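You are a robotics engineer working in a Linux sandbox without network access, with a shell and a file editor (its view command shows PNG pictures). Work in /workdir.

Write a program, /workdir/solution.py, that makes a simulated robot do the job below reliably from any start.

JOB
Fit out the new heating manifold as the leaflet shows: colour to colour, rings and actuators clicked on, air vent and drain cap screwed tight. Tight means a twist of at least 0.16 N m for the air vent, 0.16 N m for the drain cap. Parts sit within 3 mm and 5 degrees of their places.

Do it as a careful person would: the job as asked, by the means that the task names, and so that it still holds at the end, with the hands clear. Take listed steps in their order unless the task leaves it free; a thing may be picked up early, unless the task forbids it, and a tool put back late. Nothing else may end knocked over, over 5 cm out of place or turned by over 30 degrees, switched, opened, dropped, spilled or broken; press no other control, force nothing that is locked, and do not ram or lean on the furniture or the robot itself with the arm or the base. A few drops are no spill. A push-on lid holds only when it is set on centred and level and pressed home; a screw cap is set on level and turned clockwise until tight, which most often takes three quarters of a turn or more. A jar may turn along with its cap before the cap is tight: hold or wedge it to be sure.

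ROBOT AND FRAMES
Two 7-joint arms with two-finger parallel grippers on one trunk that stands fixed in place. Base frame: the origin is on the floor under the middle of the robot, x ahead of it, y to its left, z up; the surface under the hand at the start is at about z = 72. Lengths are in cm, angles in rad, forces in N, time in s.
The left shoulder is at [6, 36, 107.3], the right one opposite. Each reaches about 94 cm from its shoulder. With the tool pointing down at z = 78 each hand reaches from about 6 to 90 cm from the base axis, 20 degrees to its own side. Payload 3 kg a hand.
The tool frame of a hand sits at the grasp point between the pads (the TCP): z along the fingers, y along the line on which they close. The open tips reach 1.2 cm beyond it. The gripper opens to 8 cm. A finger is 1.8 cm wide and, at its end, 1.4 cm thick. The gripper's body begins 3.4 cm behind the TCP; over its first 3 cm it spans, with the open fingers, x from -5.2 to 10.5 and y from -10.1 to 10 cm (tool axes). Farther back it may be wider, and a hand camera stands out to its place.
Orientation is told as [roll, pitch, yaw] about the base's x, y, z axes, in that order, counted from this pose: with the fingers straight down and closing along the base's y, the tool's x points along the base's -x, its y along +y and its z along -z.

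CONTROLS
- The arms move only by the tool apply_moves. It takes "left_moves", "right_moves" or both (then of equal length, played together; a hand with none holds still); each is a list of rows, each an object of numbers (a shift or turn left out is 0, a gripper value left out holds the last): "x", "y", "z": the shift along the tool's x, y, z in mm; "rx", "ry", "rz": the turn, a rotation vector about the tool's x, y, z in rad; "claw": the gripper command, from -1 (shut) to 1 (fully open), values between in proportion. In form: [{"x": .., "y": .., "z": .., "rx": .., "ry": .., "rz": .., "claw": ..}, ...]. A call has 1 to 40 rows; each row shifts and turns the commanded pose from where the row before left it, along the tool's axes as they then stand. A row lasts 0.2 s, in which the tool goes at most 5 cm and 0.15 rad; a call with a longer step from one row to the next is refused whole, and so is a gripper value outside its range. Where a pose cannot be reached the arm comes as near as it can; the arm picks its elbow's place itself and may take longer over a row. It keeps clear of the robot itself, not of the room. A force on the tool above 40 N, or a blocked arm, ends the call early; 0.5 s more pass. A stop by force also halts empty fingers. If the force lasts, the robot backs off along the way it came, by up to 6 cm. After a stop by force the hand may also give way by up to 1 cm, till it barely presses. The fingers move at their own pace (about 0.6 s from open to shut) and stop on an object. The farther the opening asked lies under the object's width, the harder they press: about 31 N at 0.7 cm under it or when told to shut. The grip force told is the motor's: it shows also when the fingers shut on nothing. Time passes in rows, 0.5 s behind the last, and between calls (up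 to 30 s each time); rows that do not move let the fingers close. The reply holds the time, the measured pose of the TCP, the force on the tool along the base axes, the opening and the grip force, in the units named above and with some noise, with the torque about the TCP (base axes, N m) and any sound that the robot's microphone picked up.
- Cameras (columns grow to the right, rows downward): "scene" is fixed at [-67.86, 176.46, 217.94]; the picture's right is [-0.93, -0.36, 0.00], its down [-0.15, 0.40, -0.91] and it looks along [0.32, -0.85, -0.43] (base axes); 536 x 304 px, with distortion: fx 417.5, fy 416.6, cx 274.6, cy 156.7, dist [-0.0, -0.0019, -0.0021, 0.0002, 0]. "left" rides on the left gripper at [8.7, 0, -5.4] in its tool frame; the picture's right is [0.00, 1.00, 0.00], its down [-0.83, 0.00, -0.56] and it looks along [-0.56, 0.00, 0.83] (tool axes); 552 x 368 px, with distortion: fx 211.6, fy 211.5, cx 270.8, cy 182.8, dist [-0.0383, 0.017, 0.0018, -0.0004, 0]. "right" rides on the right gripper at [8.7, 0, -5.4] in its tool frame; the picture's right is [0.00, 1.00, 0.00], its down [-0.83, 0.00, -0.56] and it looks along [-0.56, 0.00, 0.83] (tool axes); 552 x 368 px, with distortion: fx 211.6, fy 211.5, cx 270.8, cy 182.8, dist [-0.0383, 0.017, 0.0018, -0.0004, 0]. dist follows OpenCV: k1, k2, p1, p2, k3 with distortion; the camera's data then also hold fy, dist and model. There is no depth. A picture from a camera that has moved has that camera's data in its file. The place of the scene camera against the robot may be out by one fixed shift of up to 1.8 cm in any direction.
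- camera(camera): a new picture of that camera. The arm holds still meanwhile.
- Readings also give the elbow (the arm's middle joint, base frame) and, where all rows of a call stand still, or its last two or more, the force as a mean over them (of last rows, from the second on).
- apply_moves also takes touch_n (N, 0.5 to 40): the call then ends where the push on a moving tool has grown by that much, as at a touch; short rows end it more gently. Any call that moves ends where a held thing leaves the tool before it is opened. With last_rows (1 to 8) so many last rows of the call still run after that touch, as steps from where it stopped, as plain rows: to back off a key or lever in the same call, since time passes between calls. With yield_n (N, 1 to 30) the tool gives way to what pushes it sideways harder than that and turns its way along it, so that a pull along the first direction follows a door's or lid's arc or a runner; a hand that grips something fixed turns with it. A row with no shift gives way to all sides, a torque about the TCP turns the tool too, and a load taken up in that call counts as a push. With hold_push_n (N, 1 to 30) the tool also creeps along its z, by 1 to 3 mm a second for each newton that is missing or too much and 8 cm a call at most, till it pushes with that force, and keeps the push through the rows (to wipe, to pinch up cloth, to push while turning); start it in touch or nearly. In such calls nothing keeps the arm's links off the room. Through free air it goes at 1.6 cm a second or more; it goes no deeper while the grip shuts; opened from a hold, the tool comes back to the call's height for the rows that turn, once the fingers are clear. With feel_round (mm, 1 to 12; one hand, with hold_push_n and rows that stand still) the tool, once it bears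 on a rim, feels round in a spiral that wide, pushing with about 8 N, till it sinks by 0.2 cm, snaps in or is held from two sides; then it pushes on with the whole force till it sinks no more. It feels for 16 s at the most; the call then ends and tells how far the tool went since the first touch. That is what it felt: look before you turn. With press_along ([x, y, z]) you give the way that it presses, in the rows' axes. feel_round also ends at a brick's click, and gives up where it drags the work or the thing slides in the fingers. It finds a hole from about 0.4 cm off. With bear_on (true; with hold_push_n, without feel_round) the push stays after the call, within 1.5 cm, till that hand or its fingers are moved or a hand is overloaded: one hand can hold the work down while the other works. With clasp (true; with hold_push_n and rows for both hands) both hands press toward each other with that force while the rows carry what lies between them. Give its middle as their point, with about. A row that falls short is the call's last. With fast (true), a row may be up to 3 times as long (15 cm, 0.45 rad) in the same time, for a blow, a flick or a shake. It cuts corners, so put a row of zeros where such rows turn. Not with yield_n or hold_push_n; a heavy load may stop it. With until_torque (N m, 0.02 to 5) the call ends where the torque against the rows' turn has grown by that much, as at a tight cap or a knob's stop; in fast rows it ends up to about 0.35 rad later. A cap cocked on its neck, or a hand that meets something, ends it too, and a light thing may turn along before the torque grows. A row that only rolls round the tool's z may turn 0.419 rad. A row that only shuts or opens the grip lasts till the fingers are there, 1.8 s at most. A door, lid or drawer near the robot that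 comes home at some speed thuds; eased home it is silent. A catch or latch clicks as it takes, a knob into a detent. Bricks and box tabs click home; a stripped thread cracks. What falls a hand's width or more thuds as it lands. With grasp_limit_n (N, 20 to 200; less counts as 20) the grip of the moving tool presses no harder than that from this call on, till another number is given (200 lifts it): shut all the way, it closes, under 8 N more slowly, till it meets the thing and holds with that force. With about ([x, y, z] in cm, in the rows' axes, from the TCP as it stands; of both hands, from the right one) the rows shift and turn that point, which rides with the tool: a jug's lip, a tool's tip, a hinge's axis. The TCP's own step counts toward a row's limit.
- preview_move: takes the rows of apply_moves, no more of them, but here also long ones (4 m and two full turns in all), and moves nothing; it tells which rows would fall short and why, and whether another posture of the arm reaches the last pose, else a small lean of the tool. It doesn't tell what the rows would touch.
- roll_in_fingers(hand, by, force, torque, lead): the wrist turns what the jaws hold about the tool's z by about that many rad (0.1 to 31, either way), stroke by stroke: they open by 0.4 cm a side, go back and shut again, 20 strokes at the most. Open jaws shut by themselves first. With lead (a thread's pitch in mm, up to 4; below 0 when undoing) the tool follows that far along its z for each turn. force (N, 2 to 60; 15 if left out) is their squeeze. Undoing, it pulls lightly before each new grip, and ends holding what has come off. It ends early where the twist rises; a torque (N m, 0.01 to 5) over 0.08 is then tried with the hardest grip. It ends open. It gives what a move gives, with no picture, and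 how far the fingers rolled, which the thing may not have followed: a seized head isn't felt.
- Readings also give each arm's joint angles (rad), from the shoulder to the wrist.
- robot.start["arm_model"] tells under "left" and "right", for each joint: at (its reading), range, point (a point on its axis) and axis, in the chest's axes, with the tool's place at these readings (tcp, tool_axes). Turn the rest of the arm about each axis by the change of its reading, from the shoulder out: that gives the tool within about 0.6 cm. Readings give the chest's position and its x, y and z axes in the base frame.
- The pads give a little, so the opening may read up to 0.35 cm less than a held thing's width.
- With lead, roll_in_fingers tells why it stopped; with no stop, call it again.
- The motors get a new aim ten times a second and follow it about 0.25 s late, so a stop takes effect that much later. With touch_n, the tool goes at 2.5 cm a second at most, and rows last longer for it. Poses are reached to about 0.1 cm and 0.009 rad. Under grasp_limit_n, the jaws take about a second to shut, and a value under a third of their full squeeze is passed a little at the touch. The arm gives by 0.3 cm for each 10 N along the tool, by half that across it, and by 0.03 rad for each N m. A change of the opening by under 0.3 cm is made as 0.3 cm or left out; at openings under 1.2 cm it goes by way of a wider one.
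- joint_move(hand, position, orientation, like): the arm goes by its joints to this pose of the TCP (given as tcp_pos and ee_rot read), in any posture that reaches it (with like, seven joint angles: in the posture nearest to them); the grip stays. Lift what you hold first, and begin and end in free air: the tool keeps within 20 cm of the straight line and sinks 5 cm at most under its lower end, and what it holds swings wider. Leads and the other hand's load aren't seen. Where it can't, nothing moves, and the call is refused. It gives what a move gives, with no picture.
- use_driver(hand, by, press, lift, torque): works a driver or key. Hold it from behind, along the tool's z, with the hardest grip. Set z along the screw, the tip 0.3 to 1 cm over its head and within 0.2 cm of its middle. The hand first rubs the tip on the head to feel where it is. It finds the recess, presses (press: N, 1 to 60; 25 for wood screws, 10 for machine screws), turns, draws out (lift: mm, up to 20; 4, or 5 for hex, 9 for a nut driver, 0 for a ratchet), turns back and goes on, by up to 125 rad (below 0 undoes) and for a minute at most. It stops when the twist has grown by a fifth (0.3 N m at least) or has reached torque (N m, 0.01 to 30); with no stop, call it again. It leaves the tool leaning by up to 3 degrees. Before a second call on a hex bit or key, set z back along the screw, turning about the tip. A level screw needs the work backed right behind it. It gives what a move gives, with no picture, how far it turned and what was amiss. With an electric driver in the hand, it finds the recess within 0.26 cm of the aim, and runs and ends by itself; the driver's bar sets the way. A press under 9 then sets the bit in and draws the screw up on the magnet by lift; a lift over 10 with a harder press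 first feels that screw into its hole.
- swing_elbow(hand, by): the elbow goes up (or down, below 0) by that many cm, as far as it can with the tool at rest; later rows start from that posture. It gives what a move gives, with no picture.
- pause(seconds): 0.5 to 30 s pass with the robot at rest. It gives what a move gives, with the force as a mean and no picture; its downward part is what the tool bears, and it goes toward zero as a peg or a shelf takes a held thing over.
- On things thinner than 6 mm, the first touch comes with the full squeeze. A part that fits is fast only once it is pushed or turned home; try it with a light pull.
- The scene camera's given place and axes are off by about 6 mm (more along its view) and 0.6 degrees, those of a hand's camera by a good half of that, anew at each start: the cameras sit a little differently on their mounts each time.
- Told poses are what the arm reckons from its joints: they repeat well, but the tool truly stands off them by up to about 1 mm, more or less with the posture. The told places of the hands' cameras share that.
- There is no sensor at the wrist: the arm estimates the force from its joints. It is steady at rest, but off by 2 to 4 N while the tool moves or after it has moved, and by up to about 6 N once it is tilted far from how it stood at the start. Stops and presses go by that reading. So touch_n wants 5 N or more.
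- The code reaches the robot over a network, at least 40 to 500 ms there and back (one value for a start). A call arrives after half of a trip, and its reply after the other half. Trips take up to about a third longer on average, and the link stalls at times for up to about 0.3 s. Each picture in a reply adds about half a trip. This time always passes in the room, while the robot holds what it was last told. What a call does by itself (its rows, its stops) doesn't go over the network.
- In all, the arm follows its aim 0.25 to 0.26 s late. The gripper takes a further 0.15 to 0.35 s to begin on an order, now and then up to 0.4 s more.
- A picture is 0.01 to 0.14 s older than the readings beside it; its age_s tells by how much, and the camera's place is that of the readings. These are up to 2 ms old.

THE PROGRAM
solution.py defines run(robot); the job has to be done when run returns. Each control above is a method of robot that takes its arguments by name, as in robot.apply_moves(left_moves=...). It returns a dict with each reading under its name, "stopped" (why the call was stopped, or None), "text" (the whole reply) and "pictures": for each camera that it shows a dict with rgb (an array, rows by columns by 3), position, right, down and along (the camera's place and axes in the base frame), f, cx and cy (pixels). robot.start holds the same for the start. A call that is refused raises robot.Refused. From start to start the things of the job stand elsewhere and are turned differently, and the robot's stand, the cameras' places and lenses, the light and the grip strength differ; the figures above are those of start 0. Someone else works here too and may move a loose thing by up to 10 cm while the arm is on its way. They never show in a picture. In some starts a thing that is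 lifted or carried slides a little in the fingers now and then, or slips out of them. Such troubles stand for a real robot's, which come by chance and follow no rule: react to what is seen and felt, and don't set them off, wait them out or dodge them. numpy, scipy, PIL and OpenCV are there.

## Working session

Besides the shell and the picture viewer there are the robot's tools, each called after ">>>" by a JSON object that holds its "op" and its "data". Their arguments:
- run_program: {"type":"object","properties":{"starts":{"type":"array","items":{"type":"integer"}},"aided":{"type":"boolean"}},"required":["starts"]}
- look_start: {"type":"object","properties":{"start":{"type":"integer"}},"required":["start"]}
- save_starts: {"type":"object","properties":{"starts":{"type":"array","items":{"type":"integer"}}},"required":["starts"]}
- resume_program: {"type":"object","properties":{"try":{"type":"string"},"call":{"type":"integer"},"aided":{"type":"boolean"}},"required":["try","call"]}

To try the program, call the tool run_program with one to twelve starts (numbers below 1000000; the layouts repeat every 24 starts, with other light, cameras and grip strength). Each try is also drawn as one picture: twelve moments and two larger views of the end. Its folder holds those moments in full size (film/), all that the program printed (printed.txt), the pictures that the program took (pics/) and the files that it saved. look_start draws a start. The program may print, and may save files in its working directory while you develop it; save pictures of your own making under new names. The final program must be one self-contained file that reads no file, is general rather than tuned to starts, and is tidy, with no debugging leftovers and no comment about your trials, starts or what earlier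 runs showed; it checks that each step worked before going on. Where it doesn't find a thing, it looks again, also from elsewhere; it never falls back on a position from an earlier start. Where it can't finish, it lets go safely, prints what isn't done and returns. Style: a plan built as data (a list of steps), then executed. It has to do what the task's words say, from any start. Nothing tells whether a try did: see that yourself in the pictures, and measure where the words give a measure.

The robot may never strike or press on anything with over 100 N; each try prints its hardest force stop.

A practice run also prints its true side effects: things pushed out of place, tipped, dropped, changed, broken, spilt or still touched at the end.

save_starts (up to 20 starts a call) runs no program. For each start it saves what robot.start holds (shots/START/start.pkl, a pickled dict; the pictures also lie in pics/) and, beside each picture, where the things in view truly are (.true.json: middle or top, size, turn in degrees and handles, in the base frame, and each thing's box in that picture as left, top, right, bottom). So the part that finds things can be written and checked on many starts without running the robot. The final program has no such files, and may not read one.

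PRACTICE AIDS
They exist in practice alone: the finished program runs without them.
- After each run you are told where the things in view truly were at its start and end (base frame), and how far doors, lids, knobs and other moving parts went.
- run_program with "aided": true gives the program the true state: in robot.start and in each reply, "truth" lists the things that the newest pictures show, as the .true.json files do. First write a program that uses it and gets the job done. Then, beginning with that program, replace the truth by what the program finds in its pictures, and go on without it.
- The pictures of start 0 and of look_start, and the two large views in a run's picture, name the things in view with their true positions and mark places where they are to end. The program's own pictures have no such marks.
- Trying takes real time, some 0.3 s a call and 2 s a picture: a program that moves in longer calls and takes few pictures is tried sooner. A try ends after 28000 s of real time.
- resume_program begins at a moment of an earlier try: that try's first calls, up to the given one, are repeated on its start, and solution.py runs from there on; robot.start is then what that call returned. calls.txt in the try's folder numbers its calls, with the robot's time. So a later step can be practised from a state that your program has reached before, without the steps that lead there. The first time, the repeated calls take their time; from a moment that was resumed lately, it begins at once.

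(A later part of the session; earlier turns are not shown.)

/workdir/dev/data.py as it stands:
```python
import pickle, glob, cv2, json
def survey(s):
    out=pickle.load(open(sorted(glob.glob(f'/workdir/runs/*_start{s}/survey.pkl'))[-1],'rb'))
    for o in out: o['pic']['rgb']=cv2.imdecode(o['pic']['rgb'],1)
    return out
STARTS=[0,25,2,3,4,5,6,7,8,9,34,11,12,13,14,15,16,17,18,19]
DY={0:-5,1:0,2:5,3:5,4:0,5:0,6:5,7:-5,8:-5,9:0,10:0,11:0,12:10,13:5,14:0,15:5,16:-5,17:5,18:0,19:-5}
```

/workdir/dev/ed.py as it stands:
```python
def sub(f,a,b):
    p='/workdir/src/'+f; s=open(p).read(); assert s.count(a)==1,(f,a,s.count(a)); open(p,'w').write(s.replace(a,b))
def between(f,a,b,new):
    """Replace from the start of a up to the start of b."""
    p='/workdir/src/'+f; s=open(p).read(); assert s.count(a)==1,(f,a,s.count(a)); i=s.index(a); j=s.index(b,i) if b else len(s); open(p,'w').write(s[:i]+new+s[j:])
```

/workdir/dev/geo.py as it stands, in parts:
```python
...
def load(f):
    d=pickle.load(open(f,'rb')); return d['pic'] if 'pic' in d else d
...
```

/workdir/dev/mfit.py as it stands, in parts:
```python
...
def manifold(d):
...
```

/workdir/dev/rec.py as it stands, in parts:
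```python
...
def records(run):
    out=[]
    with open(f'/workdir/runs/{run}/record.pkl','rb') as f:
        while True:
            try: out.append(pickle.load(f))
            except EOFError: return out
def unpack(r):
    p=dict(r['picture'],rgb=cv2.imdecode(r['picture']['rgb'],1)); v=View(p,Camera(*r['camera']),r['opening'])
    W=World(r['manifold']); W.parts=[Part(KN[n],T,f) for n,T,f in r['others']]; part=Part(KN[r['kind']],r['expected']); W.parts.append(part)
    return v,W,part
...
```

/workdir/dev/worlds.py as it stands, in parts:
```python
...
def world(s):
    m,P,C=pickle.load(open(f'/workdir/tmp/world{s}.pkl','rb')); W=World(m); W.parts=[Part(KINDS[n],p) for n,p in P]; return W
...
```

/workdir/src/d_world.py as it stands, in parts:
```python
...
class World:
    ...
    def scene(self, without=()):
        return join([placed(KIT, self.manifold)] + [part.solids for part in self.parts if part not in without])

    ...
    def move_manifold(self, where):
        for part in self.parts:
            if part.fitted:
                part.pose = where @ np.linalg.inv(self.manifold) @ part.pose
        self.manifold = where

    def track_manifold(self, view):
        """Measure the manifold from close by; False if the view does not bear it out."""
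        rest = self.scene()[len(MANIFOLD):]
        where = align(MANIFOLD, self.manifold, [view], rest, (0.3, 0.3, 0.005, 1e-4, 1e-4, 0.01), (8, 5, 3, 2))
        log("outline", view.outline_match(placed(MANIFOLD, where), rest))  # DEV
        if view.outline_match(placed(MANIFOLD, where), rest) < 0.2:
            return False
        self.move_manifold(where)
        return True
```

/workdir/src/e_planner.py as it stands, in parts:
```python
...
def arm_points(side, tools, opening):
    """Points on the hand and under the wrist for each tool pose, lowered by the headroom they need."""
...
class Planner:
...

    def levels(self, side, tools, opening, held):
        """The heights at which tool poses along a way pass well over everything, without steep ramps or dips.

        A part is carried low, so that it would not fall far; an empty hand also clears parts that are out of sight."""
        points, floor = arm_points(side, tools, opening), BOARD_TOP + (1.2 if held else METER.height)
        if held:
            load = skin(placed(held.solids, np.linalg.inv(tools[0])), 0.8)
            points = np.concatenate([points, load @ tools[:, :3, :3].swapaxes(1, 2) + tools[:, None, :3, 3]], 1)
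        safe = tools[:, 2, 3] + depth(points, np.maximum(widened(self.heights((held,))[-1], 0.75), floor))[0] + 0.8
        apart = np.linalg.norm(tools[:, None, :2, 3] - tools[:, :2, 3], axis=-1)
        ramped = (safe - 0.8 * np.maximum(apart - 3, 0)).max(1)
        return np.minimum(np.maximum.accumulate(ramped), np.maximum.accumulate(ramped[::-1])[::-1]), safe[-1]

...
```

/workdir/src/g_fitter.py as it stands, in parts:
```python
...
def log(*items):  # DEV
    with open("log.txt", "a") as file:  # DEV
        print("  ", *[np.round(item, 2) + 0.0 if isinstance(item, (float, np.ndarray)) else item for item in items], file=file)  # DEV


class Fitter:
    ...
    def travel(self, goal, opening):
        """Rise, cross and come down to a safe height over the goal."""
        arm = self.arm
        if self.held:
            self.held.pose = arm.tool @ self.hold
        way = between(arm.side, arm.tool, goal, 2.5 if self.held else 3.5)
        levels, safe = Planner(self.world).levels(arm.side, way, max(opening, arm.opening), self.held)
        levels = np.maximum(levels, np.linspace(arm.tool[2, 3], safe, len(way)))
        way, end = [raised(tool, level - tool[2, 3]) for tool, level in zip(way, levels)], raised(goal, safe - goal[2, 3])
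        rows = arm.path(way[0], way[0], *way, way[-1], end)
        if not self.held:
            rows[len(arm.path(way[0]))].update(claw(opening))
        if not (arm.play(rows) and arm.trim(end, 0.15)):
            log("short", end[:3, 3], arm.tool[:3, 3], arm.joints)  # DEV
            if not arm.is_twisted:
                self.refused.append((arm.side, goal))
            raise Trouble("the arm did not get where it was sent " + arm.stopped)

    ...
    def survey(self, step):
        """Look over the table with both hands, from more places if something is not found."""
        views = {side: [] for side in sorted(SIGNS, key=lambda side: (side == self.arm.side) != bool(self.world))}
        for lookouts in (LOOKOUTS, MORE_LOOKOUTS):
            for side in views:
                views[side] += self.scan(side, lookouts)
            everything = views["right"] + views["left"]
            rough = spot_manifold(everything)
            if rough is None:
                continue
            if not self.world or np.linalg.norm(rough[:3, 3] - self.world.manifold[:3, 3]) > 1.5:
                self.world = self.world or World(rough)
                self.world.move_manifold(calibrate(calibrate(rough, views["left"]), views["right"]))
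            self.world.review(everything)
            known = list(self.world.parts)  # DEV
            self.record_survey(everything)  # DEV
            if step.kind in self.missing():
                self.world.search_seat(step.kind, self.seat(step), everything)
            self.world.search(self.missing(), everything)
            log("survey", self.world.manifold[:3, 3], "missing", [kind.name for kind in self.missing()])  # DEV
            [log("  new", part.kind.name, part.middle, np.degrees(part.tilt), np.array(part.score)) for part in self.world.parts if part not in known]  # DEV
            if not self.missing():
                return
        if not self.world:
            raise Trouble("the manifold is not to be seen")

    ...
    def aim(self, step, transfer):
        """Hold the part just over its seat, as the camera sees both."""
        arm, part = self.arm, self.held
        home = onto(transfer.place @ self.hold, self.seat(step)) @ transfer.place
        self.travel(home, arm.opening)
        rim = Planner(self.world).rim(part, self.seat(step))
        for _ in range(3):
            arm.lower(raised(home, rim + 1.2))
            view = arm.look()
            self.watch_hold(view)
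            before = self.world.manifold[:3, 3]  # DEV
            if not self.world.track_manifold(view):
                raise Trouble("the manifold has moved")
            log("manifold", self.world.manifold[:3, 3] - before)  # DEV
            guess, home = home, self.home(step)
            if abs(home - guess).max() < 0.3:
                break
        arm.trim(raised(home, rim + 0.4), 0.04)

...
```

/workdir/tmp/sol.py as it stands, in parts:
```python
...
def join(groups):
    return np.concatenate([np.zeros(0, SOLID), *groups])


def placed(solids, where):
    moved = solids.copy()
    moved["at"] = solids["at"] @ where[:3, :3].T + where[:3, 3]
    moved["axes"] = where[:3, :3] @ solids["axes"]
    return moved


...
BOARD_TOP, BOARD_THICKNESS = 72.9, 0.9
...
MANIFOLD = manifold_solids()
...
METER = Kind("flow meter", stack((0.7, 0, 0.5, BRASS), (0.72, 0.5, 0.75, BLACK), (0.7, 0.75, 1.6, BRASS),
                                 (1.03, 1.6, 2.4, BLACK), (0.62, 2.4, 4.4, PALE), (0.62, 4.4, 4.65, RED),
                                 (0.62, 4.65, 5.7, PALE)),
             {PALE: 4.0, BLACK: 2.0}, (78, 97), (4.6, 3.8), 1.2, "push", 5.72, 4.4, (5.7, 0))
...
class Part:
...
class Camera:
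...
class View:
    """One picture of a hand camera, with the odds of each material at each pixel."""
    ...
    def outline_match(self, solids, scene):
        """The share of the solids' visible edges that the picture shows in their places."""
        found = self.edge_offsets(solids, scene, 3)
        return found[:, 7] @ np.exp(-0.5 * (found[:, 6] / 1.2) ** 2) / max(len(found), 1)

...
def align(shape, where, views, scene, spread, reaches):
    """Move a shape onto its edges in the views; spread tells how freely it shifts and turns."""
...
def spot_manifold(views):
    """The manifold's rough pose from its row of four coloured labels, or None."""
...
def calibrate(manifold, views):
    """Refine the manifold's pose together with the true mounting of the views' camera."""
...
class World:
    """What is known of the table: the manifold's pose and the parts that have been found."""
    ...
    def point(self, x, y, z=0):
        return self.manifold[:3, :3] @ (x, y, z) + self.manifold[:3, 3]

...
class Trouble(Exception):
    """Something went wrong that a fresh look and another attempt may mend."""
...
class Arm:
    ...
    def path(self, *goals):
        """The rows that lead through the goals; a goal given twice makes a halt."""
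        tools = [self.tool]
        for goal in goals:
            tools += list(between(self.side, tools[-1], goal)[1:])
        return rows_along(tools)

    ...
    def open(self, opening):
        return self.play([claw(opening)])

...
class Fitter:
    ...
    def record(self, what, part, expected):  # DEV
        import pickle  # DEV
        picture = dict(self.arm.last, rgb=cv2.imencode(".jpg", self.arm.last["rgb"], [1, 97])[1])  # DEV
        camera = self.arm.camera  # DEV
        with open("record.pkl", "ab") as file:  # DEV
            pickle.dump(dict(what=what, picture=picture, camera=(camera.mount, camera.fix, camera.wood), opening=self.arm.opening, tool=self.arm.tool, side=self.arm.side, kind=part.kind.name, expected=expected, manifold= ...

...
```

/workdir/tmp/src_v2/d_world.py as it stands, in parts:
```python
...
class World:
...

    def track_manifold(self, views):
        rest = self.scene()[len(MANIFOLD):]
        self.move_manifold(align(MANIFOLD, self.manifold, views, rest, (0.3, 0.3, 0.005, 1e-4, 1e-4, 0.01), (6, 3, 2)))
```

```bash
cd /workdir; cat dev/ed.py; python3 - <<'EOF'
import sys; sys.path.insert(0,'dev')
from ed import *
sub('src/e_planner.py', '''    def levels(self, side, tools, opening, held):''', '''    def levels(self, side, tools, openings, held):''')
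sub('src/e_planner.py', '''        points, floor = arm_points(side, tools, opening), BOARD_TOP + (1.2 if held else METER.height)
''', '''        points = np.concatenate([arm_points(side, tools, opening) for opening in openings], 1)
        floor = BOARD_TOP + (1.2 if held else METER.height)
''')
sub('src/g_fitter.py', '''levels(arm.side, way, max(opening, arm.opening), self.held)''', '''levels(arm.side, way, {opening, arm.opening}, self.held)''')
sub('src/g_fitter.py', '''                self.world.move_manifold(calibrate(calibrate(rough, views["left"]), views["right"]))
''', '''                self.world.move_manifold(calibrate(calibrate(rough, views["left"]), views["right"]))
            else:
                self.world.track_manifold(everything)
''')
sub('src/g_fitter.py', '''            if not self.world.track_manifold(view):
                raise Trouble("the manifold has moved")
            log("manifold"''', '''            if not self.world.track_manifold([view]):
                raise Trouble("the manifold has moved")
            log("manifold"''')
sub('src/g_fitter.py', '''        if not self.world.track_manifold(view):
            raise''', '''        if not self.world.track_manifold([view]):
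            raise''')
between('src/d_world.py', '    def track_manifold(self, view):', '        self.move_manifold(where)\n        return True', '''    def track_manifold(self, views):
        """Measure the manifold anew; False if no view bears it out."""
        rest = self.scene()[len(MANIFOLD):]
        where = align(MANIFOLD, self.manifold, views, rest, (0.3, 0.3, 0.005, 1e-4, 1e-4, 0.01), (8, 5, 3, 2))
        log("outline", max(view.outline_match(placed(MANIFOLD, where), rest) for view in views), where[:3, 3] - self.manifold[:3, 3])  # DEV
        if all(view.outline_match(placed(MANIFOLD, where), rest) < 0.35 for view in views):
            return False
''')
EOF
tail -22 src/d_world.py; grep -h outline runs/022_*/log.txt | awk '{print $2}' | sort -n | tr '\n' ' '
```

```text
def sub(f,a,b):
    p='/workdir/src/'+f; s=open(p).read(); assert s.count(a)==1,(f,a,s.count(a)); open(p,'w').write(s.replace(a,b))
def between(f,a,b,new):
    """Replace from the start of a up to the start of b."""
    p='/workdir/src/'+f; s=open(p).read(); assert s.count(a)==1,(f,a,s.count(a)); i=s.index(a); j=s.index(b,i) if b else len(s); open(p,'w').write(s[:i]+new+s[j:])
            if not part.fitted and np.linalg.norm(part.middle - view.eye) < 28:
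                gain, area = view.evidence(part, self.scene([part]))
                if area > 3 and gain < -0.4 * area:
                    log("gone", part.kind.name, part.middle, gain, area)  # DEV
                    return True
        return False

    def move_manifold(self, where):
        for part in self.parts:
            if part.fitted:
                part.pose = where @ np.linalg.inv(self.manifold) @ part.pose
        self.manifold = where

    def track_manifold(self, view):
        """Measure the manifold from close by; False if the view does not bear it out."""
        rest = self.scene()[len(MANIFOLD):]
        where = align(MANIFOLD, self.manifold, [view], rest, (0.3, 0.3, 0.005, 1e-4, 1e-4, 0.01), (8, 5, 3, 2))
        log("outline", view.outline_match(placed(MANIFOLD, where), rest))  # DEV
        if view.outline_match(placed(MANIFOLD, where), rest) < 0.2:
            return False
        self.move_manifold(where)
        return True
0.06 0.12 0.59 0.62 0.63 0.65 0.68 0.68 0.68 0.68 0.69 0.7 0.7 0.71 0.71 0.71 0.72 0.73 0.73 0.73 0.73 0.74 0.75 0.75 0.75 0.76 0.76 0.76 0.77 0.77 0.81 Traceback (most recent call last):
  File "<stdin>", line 3, in <module>
  File "/workdir/dev/ed.py", line 2, in sub
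    p='/workdir/src/'+f; s=open(p).read(); assert s.count(a)==1,(f,a,s.count(a)); open(p,'w').write(s.replace(a,b))
                           ~~~~^^^
FileNotFoundError: [Errno 2] No such file or directory: '/workdir/src/src/e_planner.py'
```

```bash
cd /workdir; python3 - <<'EOF'
import sys; sys.path.insert(0,'dev')
from ed import *
sub('e_planner.py', '''    def levels(self, side, tools, opening, held):''', '''    def levels(self, side, tools, openings, held):''')
sub('e_planner.py', '''        points, floor = arm_points(side, tools, opening), BOARD_TOP + (1.2 if held else METER.height)
''', '''        points = np.concatenate([arm_points(side, tools, opening) for opening in openings], 1)
        floor = BOARD_TOP + (1.2 if held else METER.height)
''')
sub('g_fitter.py', '''levels(arm.side, way, max(opening, arm.opening), self.held)''', '''levels(arm.side, way, {opening, arm.opening}, self.held)''')
sub('g_fitter.py', '''                self.world.move_manifold(calibrate(calibrate(rough, views["left"]), views["right"]))
''', '''                self.world.move_manifold(calibrate(calibrate(rough, views["left"]), views["right"]))
            else:
                self.world.track_manifold(everything)
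''')
sub('g_fitter.py', '''            if not self.world.track_manifold(view):
                raise Trouble("the manifold has moved")
            log("manifold"''', '''            if not self.world.track_manifold([view]):
                raise Trouble("the manifold has moved")
            log("manifold"''')
sub('g_fitter.py', '''        if not self.world.track_manifold(view):
            raise''', '''        if not self.world.track_manifold([view]):
            raise''')
between('d_world.py', '    def track_manifold(self, view):', '        self.move_manifold(where)\n        return True', '''    def track_manifold(self, views):
        """Measure the manifold anew; False if no view bears it out."""
        rest = self.scene()[len(MANIFOLD):]
        where = align(MANIFOLD, self.manifold, views, rest, (0.3, 0.3, 0.005, 1e-4, 1e-4, 0.01), (8, 5, 3, 2))
        log("outline", max(view.outline_match(placed(MANIFOLD, where), rest) for view in views), where[:3, 3] - self.manifold[:3, 3])  # DEV
        if all(view.outline_match(placed(MANIFOLD, where), rest) < 0.35 for view in views):
            return False
''')
sub('g_fitter.py','''            before = self.world.manifold[:3, 3]  # DEV
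''','')
sub('g_fitter.py','''            log("manifold", self.world.manifold[:3, 3] - before)  # DEV
''','')
EOF
grep -v '^     new' runs/022_start7/log.txt | cut -c1-220 | grep -v stroke | sed -n 150,230p
```

```text
   hold 0.28 shift [-0.14  0.08  0.01] tilt [ 0.04 -0.03] q [ 0.23  1.12  0.3   1.01 -0.15  0.69 -0.38]
   outline 0.7
   manifold [-0.02 -0.05  0.01]
   touch 6.0 [-0.07  0.02] F [-2.6  1.2  1.5] 
   touch 5.88 [-0.03  0.09] F [-0.9  1.4  1.7] 
   hold 0.33 shift [-0.39  0.44  0.25] tilt [ 0.08 -0.08] q [ 0.23  1.15  0.3   0.98 -0.14  0.66 -0.39]
   outline 0.71
   manifold [0.04 0.05 0.01]
   touch 6.18 [-0.06 -0.08] F [-3.   1.6  1.6] 
   touch 6.22 [-0.02 -0.03] F [-2.9  2.5  1.2] 
   hold 0.4 shift [-0.25  0.2   0.06] tilt [ 0.04 -0.02] q [ 0.2   1.13  0.33  1.08 -0.13  0.48 -0.41]
   outline 0.77
   manifold [-0.02 -0.03  0.  ]
   touch 6.35 [ 0.05 -0.08] F [-0.9  0.9  1.7] 
   touch 6.35 [ 0.03 -0.15] F [-1.7  1.4  1.2] 
   felt 4.57 [-1.03  0.63] 
   press -1.66 load [-3.6  2.7 20.7] sent [-0.61  0.27 -3.25] 
   pressed -1.49 20.7
   outline 0.71
   seated 0.27 proud -0.05
   >> flow meter left [83.99  0.86 80.14] push [84.01  0.89 77.34] 0.99 lean 30.0 30.0 calls 696
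   press -0.02 load [-3.  -0.5 29.1] sent [-0.53  0.17 -2.25] 
   pushed 0.04 29.1 [-0.16  0.15]
   outline 0.75
   seated 0.18 proud -0.04
   >> flow meter right [ 72.56 -30.32  75.76] fit [83.66 -4.09 77.34] 1.72 lean 22.5 22.5 calls 716
   pick 0.68 0.66 shift [-0.07 -0.1   0.  ] tilt [0. 0. 0.] q [-0.03  0.66  0.14  1.96  0.5   0.22 -0.99]
   grip 1.19 of 1.2 off [-0.08  0.04  0.05] F [-1.6  0.4  1.2]
   hold 0.37 shift [ 0.19  0.2  -0.07] tilt [-0.04 -0.02] q [ 0.38  1.06 -0.01  1.08  0.26  0.66 -0.59]
   outline 0.76
   manifold [0.02 0.12 0.  ]
   touch 4.33 [-0.03  0.01] F [0.9 0.  2.5] 
   press -0.01 load [ 0.   0.9 20.7] sent [-0.3  -0.09 -1.75] 
   pressed -0.08 20.7
   outline 0.77
   seated 0.31 proud -0.11
   >> flow meter right [ 67.74 -28.71  75.76] fit [83.33 -8.97 77.33] 1.14 lean 15.0 15.0 calls 747
   pick 0.77 0.66 shift [-0.05 -0.13  0.  ] tilt [0. 0. 0.] q [ 0.06  0.57  0.07  2.08  0.4   0.3  -0.99]
   grip 1.22 of 1.2 off [ 0.    0.   -0.03] F [-1.6 -1.   1.4]
   hold 0.28 shift [ 0.09  0.11 -0.05] tilt [-0.03 -0.02] q [ 0.33  1.03 -0.02  1.09  0.18  0.79 -0.58]
   outline 0.76
   manifold [ 0.01 -0.02 -0.01]
   touch 5.56 [-0.01  0.04] F [-0.8  0.2 -0.7] 
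   press -1.22 load [-2.4 -1.9 23.4] sent [-0.27 -0.13 -2.65] 
   pressed -0.06 23.4
   outline 0.76
   seated 0.39 proud -0.14
   !! flow meter no flow meter can be taken [83.04 -9.2  85.26] calls 779
   on seat? flow meter [-0.35  0.13] 0.27
   survey [79.51 -6.25 72.92] missing []
   !! flow meter no flow meter can be taken [74.02 41.99 92.01] calls 810
   on seat? flow meter [-0.35  0.12] 0.33
   survey [79.51 -6.25 72.92] missing []
   !! flow meter no flow meter can be taken [ 74.03 -42.02  91.98] calls 839
   on seat? flow meter [-0.35  0.12] 0.31
   survey [79.51 -6.25 72.92] missing []
   !! flow meter no flow meter can be taken [74.04 42.03 91.99] calls 868
   on seat? flow meter [-0.34  0.12] 0.28
   survey [79.51 -6.25 72.92] missing []
   !! flow meter no flow meter can be taken [ 74.02 -42.02  91.97] calls 897
```

View /workdir/runs/022_start7/film.png

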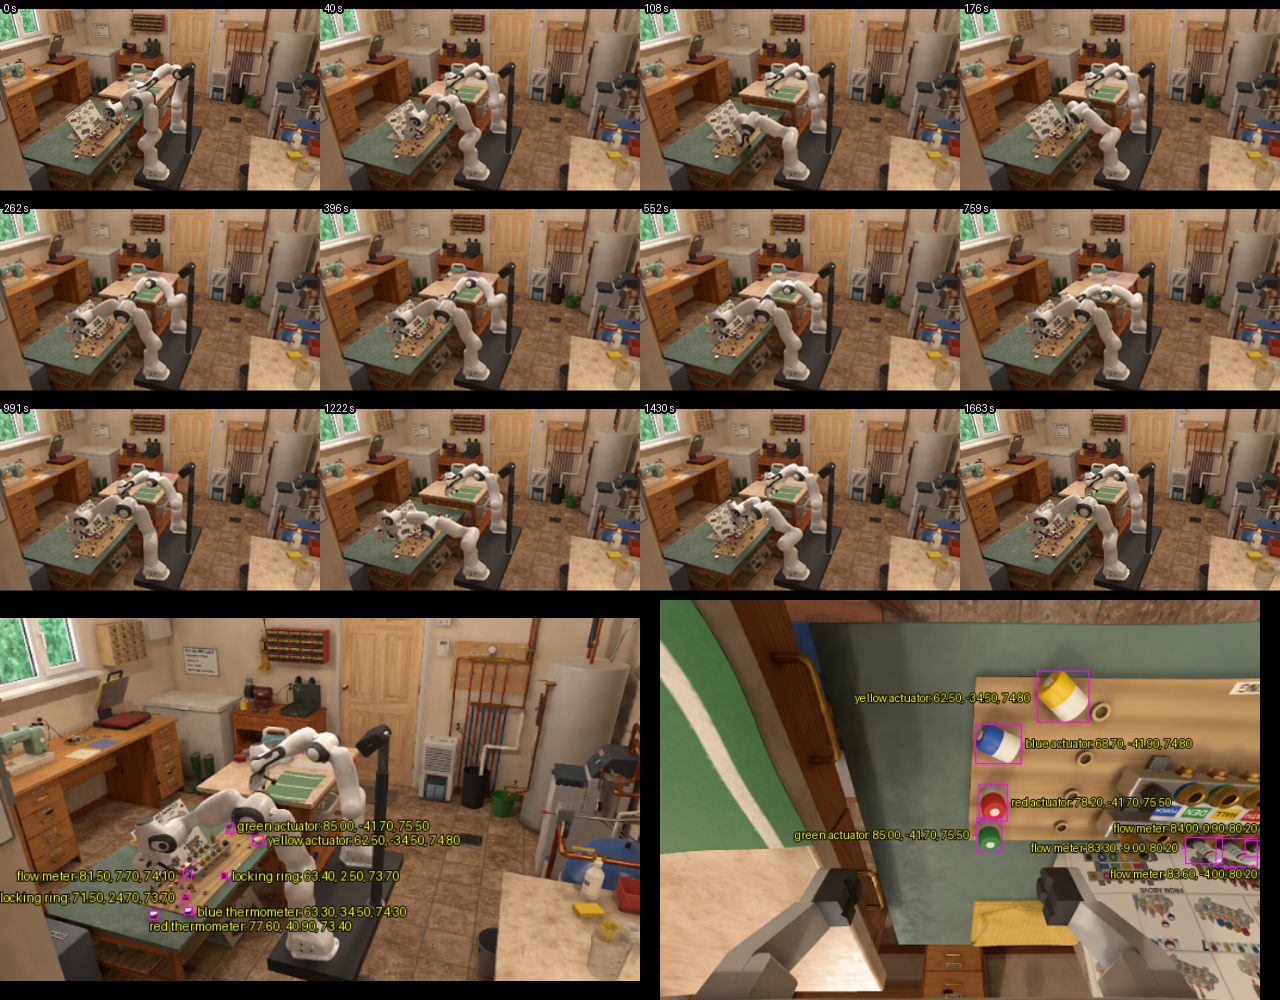

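```bash
cd /workdir; cat dev/rec.py dev/t11.py; python3 - <<'EOF'
import sys; sys.path.insert(0,'dev')
import pickle
f=open('runs/022_start7/record.pkl','rb'); i=0
while True:
    try: r=pickle.load(f)
    except EOFError: break
    print(i,r['what'],r['kind'],r['side'],r['tool'][:3,3].round(1)) if i>40 else 0; i+=1
EOF
```

```text
from lib import *
ALL=[CAP,VENT,METER,RING,INSERT,*ACTUATORS.values(),RED_DIAL,BLUE_DIAL]; KN={k.name:k for k in ALL}
def records(run):
    out=[]
    with open(f'/workdir/runs/{run}/record.pkl','rb') as f:
        while True:
            try: out.append(pickle.load(f))
            except EOFError: return out
def unpack(r):
    p=dict(r['picture'],rgb=cv2.imdecode(r['picture']['rgb'],1)); v=View(p,Camera(*r['camera']),r['opening'])
    W=World(r['manifold']); W.parts=[Part(KN[n],T,f) for n,T,f in r['others']]; part=Part(KN[r['kind']],r['expected']); W.parts.append(part)
    return v,W,part
def crop(v,W,part,sc=3,half=110,poses=()):
    im=draw(v,part.solids,sc,W.scene([part]))
    for T in poses: im=draw(v,placed(part.kind.shape,T),sc,W.scene([part]),(255,0,255),im)
    c=((v.project(part.middle)[0]+.5)*sc).astype(int); im=np.pad(im,((half,half),(half,half),(0,0)))
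    c=np.clip(c,0,np.array(im.shape[1::-1])-2*half)
    return rot(im[c[1]:c[1]+2*half,c[0]:c[0]+2*half])
import json,os
def pics(run,a,b):
    """Views of the pictures taken in calls a..b, with the cameras as calibrated in the record."""
    cams={}
    for r in records(run): cams[r['side']]=Camera(*r['camera'])
    out=[]
    for f in sorted(glob.glob(f'/workdir/runs/{run}/pics/*.png'),key=lambda f:int(os.path.basename(f).split('_')[0])):
        n,side=os.path.basename(f)[:-4].split('_')[:2]
        if a<=int(n)<=b and side in cams:
            p=json.load(open(f[:-4]+'.json')); p['rgb']=cv2.imread(f)[:,:,::-1].copy(); v=View(p,cams[side],8); v.n=int(n); out.append(v)
    return out
from rec import *
run=sys.argv[1]; R=records(run); a,b=int(sys.argv[2]),int(sys.argv[3]) if len(sys.argv)>3 else None
ims=[]
for i,r in list(enumerate(R))[a:b]:
    v,W,p=unpack(r)
    sc=5
    raw=cv2.resize(v.rgb.clip(0,255).astype('u1'),None,fx=sc,fy=sc,interpolation=cv2.INTER_CUBIC)
    c=((v.project(p.middle)[0]+.5)*sc).astype(int); h=130
    im=crop(v,W,p,sc,h)
    raw=np.pad(raw,((h,h),(h,h),(0,0))); c=np.clip(c,0,np.array(raw.shape[1::-1])-2*h); raw=rot(raw[c[1]:c[1]+2*h,c[0]:c[0]+2*h])
    im=np.vstack([raw,im]).copy(); cv2.putText(im,f"{i} {r['what']}",(3,14),0,.5,(255,255,255),1); ims.append(im)
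save(ims,6)
print(len(R))
41 pick air vent right [66.3 -5.6 80.8]
42 hold air vent right [ 82.8 -19.   83.9]
43 seated air vent right [ 82.8 -18.9  85.2]
44 pick flow meter left [ 61.4 -13.8  81. ]
45 hold flow meter left [82.7  2.  85.1]
46 pick flow meter right [ 85.  -28.2  81. ]
47 hold flow meter right [82.7  1.7 85.1]
48 hold flow meter right [67.3 10.2 79.8]
49 pick flow meter left [67.1 10.2 81. ]
50 hold flow meter left [82.7  1.9 85.1]
51 hold flow meter left [83.   1.7 85.2]
52 hold flow meter left [83.7  1.2 85.2]
53 hold flow meter left [84.   0.9 85. ]
54 seated flow meter left [82.8  1.9 84.1]
55 seated flow meter left [84.   0.9 85.4]
56 pick flow meter right [ 72.4 -30.5  81. ]
57 hold flow meter right [83.6 -4.3 85.2]
58 seated flow meter right [83.3 -4.2 85.3]
59 pick flow meter right [ 67.6 -28.8  81. ]
60 hold flow meter right [83.2 -9.1 85.2]
61 seated flow meter right [83.  -9.2 85.3]
```

```bash
cd /workdir/dev; export OMP_NUM_THREADS=1; python3 t11.py 022_start7 48 54
```

```text
62
```

View /workdir/tmp/a.png

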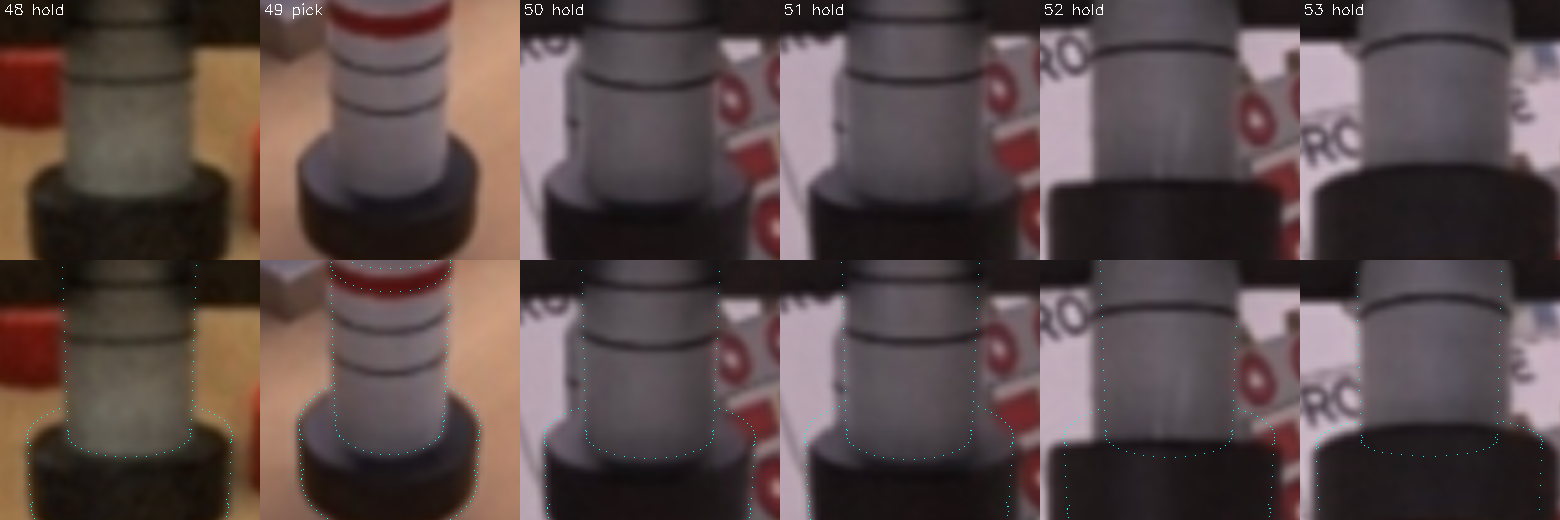

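```bash
cd /workdir; python3 - <<'EOF'
import glob,re,collections
st=collections.defaultdict(list)
for f in sorted(glob.glob('runs/01[5-9]*/log.txt')+glob.glob('runs/02*/log.txt')):
    cur=None
    for l in open(f):
        l=l.strip()
        if l.startswith('>>'):
            kind=' '.join(l.split()[1:3]); kind=kind.split()[-1]; cur=dict(f=f[5:16],kind=kind,t=[],h=[],felt=0); st[kind].append(cur)
        elif cur is not None:
            if l.startswith('touch'): cur['t'].append(float(l.split()[1]))
            if l.startswith('hold'): cur['h'].append(l[5:l.find(' q ')])
            if l.startswith('felt'): cur['felt']+=1
for k,v in st.items():
    v=[c for c in v if c['t']]
    print(k,len(v),'multi',sum(len(c['t'])>1 for c in v),'three+',sum(len(c['t'])>2 for c in v),'felt',sum(c['felt']>0 for c in v))
for c in st['meter']:
    if c['t']: print(c['f'],c['t'],c['h'])
EOF
```

```text
cap 13 multi 0 three+ 0 felt 0
vent 12 multi 2 three+ 0 felt 0
meter 39 multi 3 three+ 3 felt 2
ring 31 multi 0 three+ 0 felt 0
insert 24 multi 0 three+ 0 felt 0
actuator 20 multi 0 three+ 0 felt 0
thermometer 10 multi 0 three+ 0 felt 0
drain 0 multi 0 three+ 0 felt 0
locking 0 multi 0 three+ 0 felt 0
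017_start0/ [4.38] ['0.27 shift [ 0.11 -0.16 -0.03] tilt [-0.02  0.04]']
017_start0/ [4.41] ['0.32 shift [ 0.09  0.08 -0.14] tilt [-0.03 -0.01]']
017_start0/ [4.46] ['0.23 shift [ 0.04  0.17 -0.05] tilt [-0.02 -0.03]']
017_start0/ [4.45] ['0.25 shift [ 0.1   0.11 -0.03] tilt [-0.03 -0.02]']
017_start25 [4.39] ['0.37 shift [ 0.21  0.06 -0.02] tilt [-0.03 -0.01]']
017_start25 [4.36] ['0.32 shift [ 0.2   0.1  -0.06] tilt [-0.02  0.  ]']
017_start25 [4.41] ['0.28 shift [ 0.11  0.06 -0.08] tilt [-0.02 -0.02]']
017_start25 [4.5] ['0.24 shift [0.1  0.16 0.03] tilt [-0.02 -0.04]']
017_start7/ [4.4] ['0.32 shift [ 0.11 -0.08 -0.08] tilt [-0.01  0.03]']
017_start7/ [4.39] ['0.32 shift [ 0.13  0.08 -0.07] tilt [-0.04 -0.01]']
017_start7/ [4.4] ['0.28 shift [ 0.09  0.22 -0.12] tilt [-0.03 -0.04]']
017_start7/ [4.38] ['0.29 shift [ 0.12  0.09 -0.04] tilt [-0.03 -0.01]']
019_start27 [4.46] ['0.15 shift [ 0.1  -0.06 -0.01] tilt [-0.03  0.02]']
019_start27 [4.47] ['0.33 shift [0.17 0.13 0.01] tilt [-0.03 -0.03]']
019_start27 [4.3] ['0.34 shift [ 0.2   0.12 -0.07] tilt [-0.03  0.  ]']
019_start27 [4.42] ['0.28 shift [ 0.13  0.12 -0.02] tilt [-0.03 -0.02]']
019_start28 [4.43] ['0.23 shift [ 0.06 -0.1   0.  ] tilt [-0.02  0.03]']
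019_start28 [4.38] ['0.37 shift [0.18 0.14 0.01] tilt [-0.03 -0.01]']
019_start28 [4.39] ['0.35 shift [ 0.09  0.05 -0.06] tilt [-0.04 -0.01]']
019_start28 [4.4] ['0.32 shift [ 0.08  0.15 -0.06] tilt [-0.03 -0.02]']
019_start29 [4.43] ['0.27 shift [ 0.08 -0.02  0.04] tilt [-0.02  0.01]']
019_start29 [5.56] ['0.31 shift [ 0.24  0.08 -0.02] tilt [-0.02 -0.03]', '0.33 shift [ 0.07  0.05 -0.02] tilt [0.   0.01]']
019_start29 [4.41] ['0.24 shift [ 0.21  0.07 -0.03] tilt [-0.04 -0.03]']
019_start29 [4.39] ['0.28 shift [ 0.12  0.19 -0.02] tilt [ 0.   -0.05]']
019_start30 [4.45] ['0.22 shift [ 0.14 -0.01 -0.03] tilt [-0.03  0.01]']
019_start30 [4.4] ['0.33 shift [ 0.13 -0.17 -0.07] tilt [-0.03  0.04]']
019_start30 [5.62] ['0.31 shift [ 0.2   0.1  -0.14] tilt [-0.02  0.  ]']
019_start30 [4.44] ['0.25 shift [ 0.16  0.12 -0.13] tilt [-0.03 -0.02]']
019_start32 [4.43] ['0.28 shift [ 0.14 -0.17 -0.05] tilt [-0.03  0.03]']
019_start32 [4.44] ['0.32 shift [ 0.09  0.1  -0.02] tilt [-0.04 -0.01]']
019_start32 [4.41] ['0.31 shift [ 0.06  0.15 -0.1 ] tilt [-0.03 -0.03]']
019_start32 [4.46] ['0.25 shift [ 0.05  0.13 -0.09] tilt [-0.02 -0.03]']
022_start32 [4.4] ['0.32 shift [ 0.19  0.17 -0.02] tilt [-0.03 -0.01]']
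022_start32 [6.43, 6.22, 6.33, 6.38, 6.5, 6.46] ['0.28 shift [ 0.01  0.02 -0.03] tilt [0.02 0.  ]', '0.29 shift [-0.24  0.26  0.1 ] tilt [ 0.05 -0.06]', '0.36 shift [-0.3   0.31  0.21] tilt [ 0.03 -0.05]', '0.37 shift [-0.05  0.06  0.11] tilt [ 0.01 -0.01]']
022_start32 [5.95, 5.95, 5.89, 5.9, 5.97, 4.57] ['0.63 shift [-0.32 -0.19  0.17] tilt [0.06 0.06]', '0.65 shift [-0.04 -0.02 -0.08] tilt [0.02 0.01]', '0.62 shift [0.   0.01 0.08] tilt [0.01 0.01]']
022_start7/ [4.41] ['0.35 shift [ 0.07 -0.06  0.01] tilt [-0.03  0.01]']
022_start7/ [6.0, 5.88, 6.18, 6.22, 6.35, 6.35] ['0.28 shift [ 0.09 -0.07 -0.08] tilt [-0.02  0.02]', '0.28 shift [-0.14  0.08  0.01] tilt [ 0.04 -0.03]', '0.33 shift [-0.39  0.44  0.25] tilt [ 0.08 -0.08]', '0.4 shift [-0.25  0.2   0.06] tilt [ 0.04 -0.02]']
022_start7/ [4.33] ['0.37 shift [ 0.19  0.2  -0.07] tilt [-0.04 -0.02]']
022_start7/ [5.56] ['0.28 shift [ 0.09  0.11 -0.05] tilt [-0.03 -0.02]']
```

```bash
cd /workdir/dev; export OMP_NUM_THREADS=1; cat > t20.py <<'EOF'
from rec import *
R=records(sys.argv[1])
for i in range(int(sys.argv[2]),int(sys.argv[3])):
    r=R[i]; v,W,p=unpack(r)
    e=r['expected']
    print(i,r['what'],'man',r['manifold'][:3,3].round(2),'yaw',round(math.atan2(r['manifold'][1,0],r['manifold'][0,0]),3),'seat',W.point(4,7.5).round(2),'foot',e[:3,3].round(2),'axis',e[:3,2].round(3),'tool',r['tool'][:3,3].round(2))
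EOF
python3 t20.py 022_start7 49 56; grep -n '' ../runs/022_start7/calls.txt | sed -n 642,680p | cut -c1-60 | paste - - - -
```

```text
49 pick man [78.84 -5.66 72.91] yaw -0.001 seat [82.85  1.83 72.91] foot [67.2  10.03 72.91] axis [0. 0. 1.] tool [67.12 10.24 81.03]
50 hold man [78.84 -5.66 72.91] yaw -0.001 seat [82.85  1.83 72.91] foot [82.89  1.73 80.03] axis [-0.01   0.001  1.   ] tool [82.71  1.87 85.09]
51 hold man [79.45 -6.2  72.92] yaw -0.055 seat [83.86  1.07 72.92] foot [83.27  1.46 80.08] axis [-0.008  0.008  1.   ] tool [83.05  1.67 85.23]
52 hold man [79.43 -6.25 72.93] yaw -0.062 seat [83.89  0.99 72.93] foot [83.85  0.99 80.08] axis [0.004 0.004 1.   ] tool [83.74  1.17 85.21]
53 hold man [79.47 -6.2  72.93] yaw -0.062 seat [83.93  1.04 72.93] foot [83.92  1.08 80.12] axis [-0.003 -0.006  1.   ] tool [84.01  0.94 85.03]
54 seated man [79.54 -6.34 72.94] yaw -0.064 seat [84.01  0.89 72.94] foot [84.01  0.89 77.34] axis [0. 0. 1.] tool [82.8   1.89 84.06]
55 seated man [79.51 -6.32 72.94] yaw -0.065 seat [83.98  0.9  72.94] foot [83.98  0.9  77.34] axis [0. 0. 1.] tool [83.95  0.91 85.4 ]
642:642 1203.9 s camera	643:643 1221.7 s preview_move	644:644 1221.7 s preview_move	645:645 1227.3 s apply_moves
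646:646 1228.1 s apply_moves	647:647 1228.1 s camera	648:648 1231.5 s apply_moves	649:649 1232.7 s apply_moves
650:650 1236.3 s apply_moves	651:651 1237.3 s apply_moves	652:652 1237.3 s camera	653:653 1239.2 s apply_moves
654:654 1239.2 s camera	655:655 1240.6 s apply_moves	656:656 1241.3 s apply_moves	657:657 1242.1 s apply_moves
658:658 1243.8 s apply_moves	659:659 1245.5 s apply_moves	660:660 1247.4 s apply_moves	661:661 1248.2 s apply_moves
662:662 1249.2 s apply_moves	663:663 1249.2 s camera	664:664 1250.6 s apply_moves	665:665 1251.4 s apply_moves
666:666 1252.2 s apply_moves	667:667 1253.7 s apply_moves	668:668 1255.2 s apply_moves	669:669 1257.1 s apply_moves
670:670 1257.9 s apply_moves	671:671 1258.9 s apply_moves	672:672 1259.0 s camera	673:673 1260.5 s apply_moves
674:674 1261.3 s apply_moves	675:675 1262.0 s apply_moves	676:676 1263.6 s apply_moves	677:677 1265.2 s apply_moves
678:678 1282.4 s apply_moves	679:679 1283.1 s apply_moves	680:680 1283.9 s apply_moves	
```

```bash
cd /workdir/dev; export OMP_NUM_THREADS=1; cat >> rec.py <<'EOF'
def surveys(run):
    out=[]
    with open(f'/workdir/runs/{run}/surveys.pkl','rb') as f:
        while True:
            try: out.append(pickle.load(f))
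            except EOFError: return out
def open_survey(s):
    views=[View(dict(p,rgb=cv2.imdecode(p['rgb'],1)),Camera(*c),8) for p,c in s['views']]
    W=World(s['manifold']); W.parts=[Part(KN[n],T,f) for n,T,f in s['parts']]
    return views,W
EOF
cat lib.py | head -30; cat > t21.py <<'EOF'
from rec import *
import time
S=surveys(sys.argv[1])
yaw=lambda T: round(math.atan2(T[1,0],T[0,0]),3)
for i in map(int,sys.argv[2:]):
    s=S[i]; views,W=open_survey(s); r=spot_manifold(views)
    t=time.time(); m0=W.manifold; ok=W.track_manifold(views)
    print(i,s['calls'],len(views),'was',m0[:3,3].round(2),yaw(m0),'rough',r[:3,3].round(2),yaw(r),'tracked',ok,W.manifold[:3,3].round(2),yaw(W.manifold),round(time.time()-t,1))
EOF
python3 t21.py 022_start7 0 2 3 4 7; python3 t21.py 022_start32 2 13 14 -1
```

```text
import sys,glob,types,pickle,time
sys.path.insert(0,'/workdir/dev')
src=''.join(open(f).read() for f in sorted(glob.glob('/workdir/src/[a-z]_*.py')))
open('/workdir/tmp/sol.py','w').write(src)
sys.path.insert(0,'/workdir/tmp')
from sol import *
import data
MOUNT=pose((8.7,0,-5.4),np.stack([[0,1,0],[-0.829,0,-0.559],[-0.559,0,0.829]],1))
COL=np.array([(200,150,90),(90,130,110),(255,140,0),(230,230,230),(20,20,20),(255,0,0),(255,255,0),(0,200,0),(0,0,255),(255,0,255)])
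def classim(v):
    o=v.odds.astype('f4'); o[...,ANY]=1-o.sum(-1); return cv2.rotate(np.clip(o@COL,0,255).astype('u1'),cv2.ROTATE_180)
def save(ims,cols,name='a'):
    ims=list(ims)
    while len(ims)%cols: ims.append(ims[0]*0)
    cv2.imwrite(f'/workdir/tmp/{name}.png',np.vstack([np.hstack(ims[i:i+cols]) for i in range(0,len(ims),cols)])[:,:,::-1])
def draw(v,S,sc=2,scene=None,col=(0,255,255),im=None):
    if im is None: im=cv2.resize(v.rgb.clip(0,255).astype('u1'),None,fx=sc,fy=sc,interpolation=cv2.INTER_CUBIC)
    if not len(S): return im
    eye=v.eye; P,T,o=edges(S,eye,.1); ray=unit(P-eye); side=unit(np.cross(ray,T))/211*.7; A=join([S,v.hand]+([scene] if scene is not None else []))
    a=cast(A,eye,unit(ray+side))[1]; b=cast(A,eye,unit(ray-side))[1]
    uv,ins=v.project(P); ok=((a==o)|(b==o))&(a!=b)&ins
    q=((uv[ok]+.5)*sc).astype(int); im[q[:,1],q[:,0]]=col
    return im
def rot(im): return cv2.rotate(im,cv2.ROTATE_180)
def views_of(s):
    S=data.survey(s); V={}
    for h in ('right','left'):
        P=[o['pic'] for o in S if o['hand']==h]; cam=Camera(MOUNT); cam.wood=wood_tone(P[:3]); V[h]=[View(p,cam,8) for p in P]
    return S,V
import sol
0 30 14 was [78.86 -5.5  72.9 ] -0.0 rough [79.2 -5.4 72.9] 0.0 tracked True [78.85 -5.5  72.9 ] 0.0 2.2
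2 496 14 was [78.84 -5.66 72.91] -0.001 rough [79.2 -5.4 72.9] 0.0 tracked True [78.82 -5.56 72.91] -0.003 2.4
3 531 14 was [78.84 -5.66 72.91] -0.001 rough [79.6 -5.8 72.9] -0.06 tracked True [79.47 -6.14 72.91] -0.063 2.4
4 561 28 was [78.84 -5.66 72.91] -0.001 rough [79.6 -5.8 72.9] -0.06 tracked True [79.45 -6.14 72.91] -0.063 5.1
7 810 14 was [79.51 -6.25 72.92] -0.067 rough [80.  -6.2 72.9] -0.06 tracked True [79.54 -6.28 72.92] -0.066 2.7
2 362 14 was [78.91 -5.47 72.9 ] -0.004 rough [79.2 -5.4 72.9] 0.0 tracked True [78.84 -5.41 72.88] -0.003 2.3
13 746 14 was [78.85 -5.42 72.92] -0.003 rough [79.6 -5.8 72.9] -0.06 tracked True [79.4  -6.14 72.89] -0.058 2.3
14 778 28 was [78.85 -5.42 72.92] -0.003 rough [79.6 -5.8 72.9] -0.06 tracked True [79.4  -6.14 72.89] -0.059 4.5
-1 1441 28 was [79.43 -6.18 72.94] -0.06 rough [79.6 -6.2 72.9] -0.06 tracked True [79.43 -6.19 72.91] -0.061 4.6
```

```bash
cd /workdir; grep -n 'KIT\|\.manifold\|\.point(' src/*.py | grep -v 'DEV$' | cut -c1-170
```

```text
src/b_models.py:37:KIT = join([MANIFOLD, BOARD, TABLE_TOP, LEAFLET, HOLDERS])
src/c_vision.py:220:        solids, rest = placed(MANIFOLD, manifold), placed(KIT[len(MANIFOLD):], manifold)
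src/d_world.py:23:        self.manifold, self.parts = manifold, []
src/d_world.py:26:        return join([placed(KIT, self.manifold)] + [part.solids for part in self.parts if part not in without])
src/d_world.py:29:        return self.manifold[:3, :3] @ (x, y, z) + self.manifold[:3, 3]
src/d_world.py:33:        local = (points - self.manifold[:3, 3]) @ self.manifold[:3, :3] - BOARD["at"][0]
src/d_world.py:34:        return self.manifold[2, 3] - BOARD_THICKNESS * (abs(local[..., :2]) > BOARD["half"][0, :2]).any(-1)
src/d_world.py:37:        return gap(placed(MANIFOLD, self.manifold), point) < 2.5
src/d_world.py:68:        grid = grid @ self.manifold[:3, :3].T + self.manifold[:3, 3]
src/d_world.py:218:                part.pose = where @ np.linalg.inv(self.manifold) @ part.pose
src/d_world.py:219:        self.manifold = where
src/d_world.py:224:        where = align(MANIFOLD, self.manifold, views, rest, (0.3, 0.3, 0.005, 1e-4, 1e-4, 0.01), (8, 5, 3, 2))
src/e_planner.py:148:        self.fixed = relief(join([placed(join([KIT] + walls), world.manifold)]
src/e_planner.py:232:        others = join([placed(join([MANIFOLD, HOLDERS]), self.world.manifold)]
src/e_planner.py:235:        points = np.array([self.world.point(*place) for place in zip(x, y + middle)])
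src/g_fitter.py:131:            if not self.world or np.linalg.norm(rough[:3, 3] - self.world.manifold[:3, 3]) > 1.5:
src/g_fitter.py:260:        return pose(self.world.point(step.x, step.y, step.kind.seat))
```

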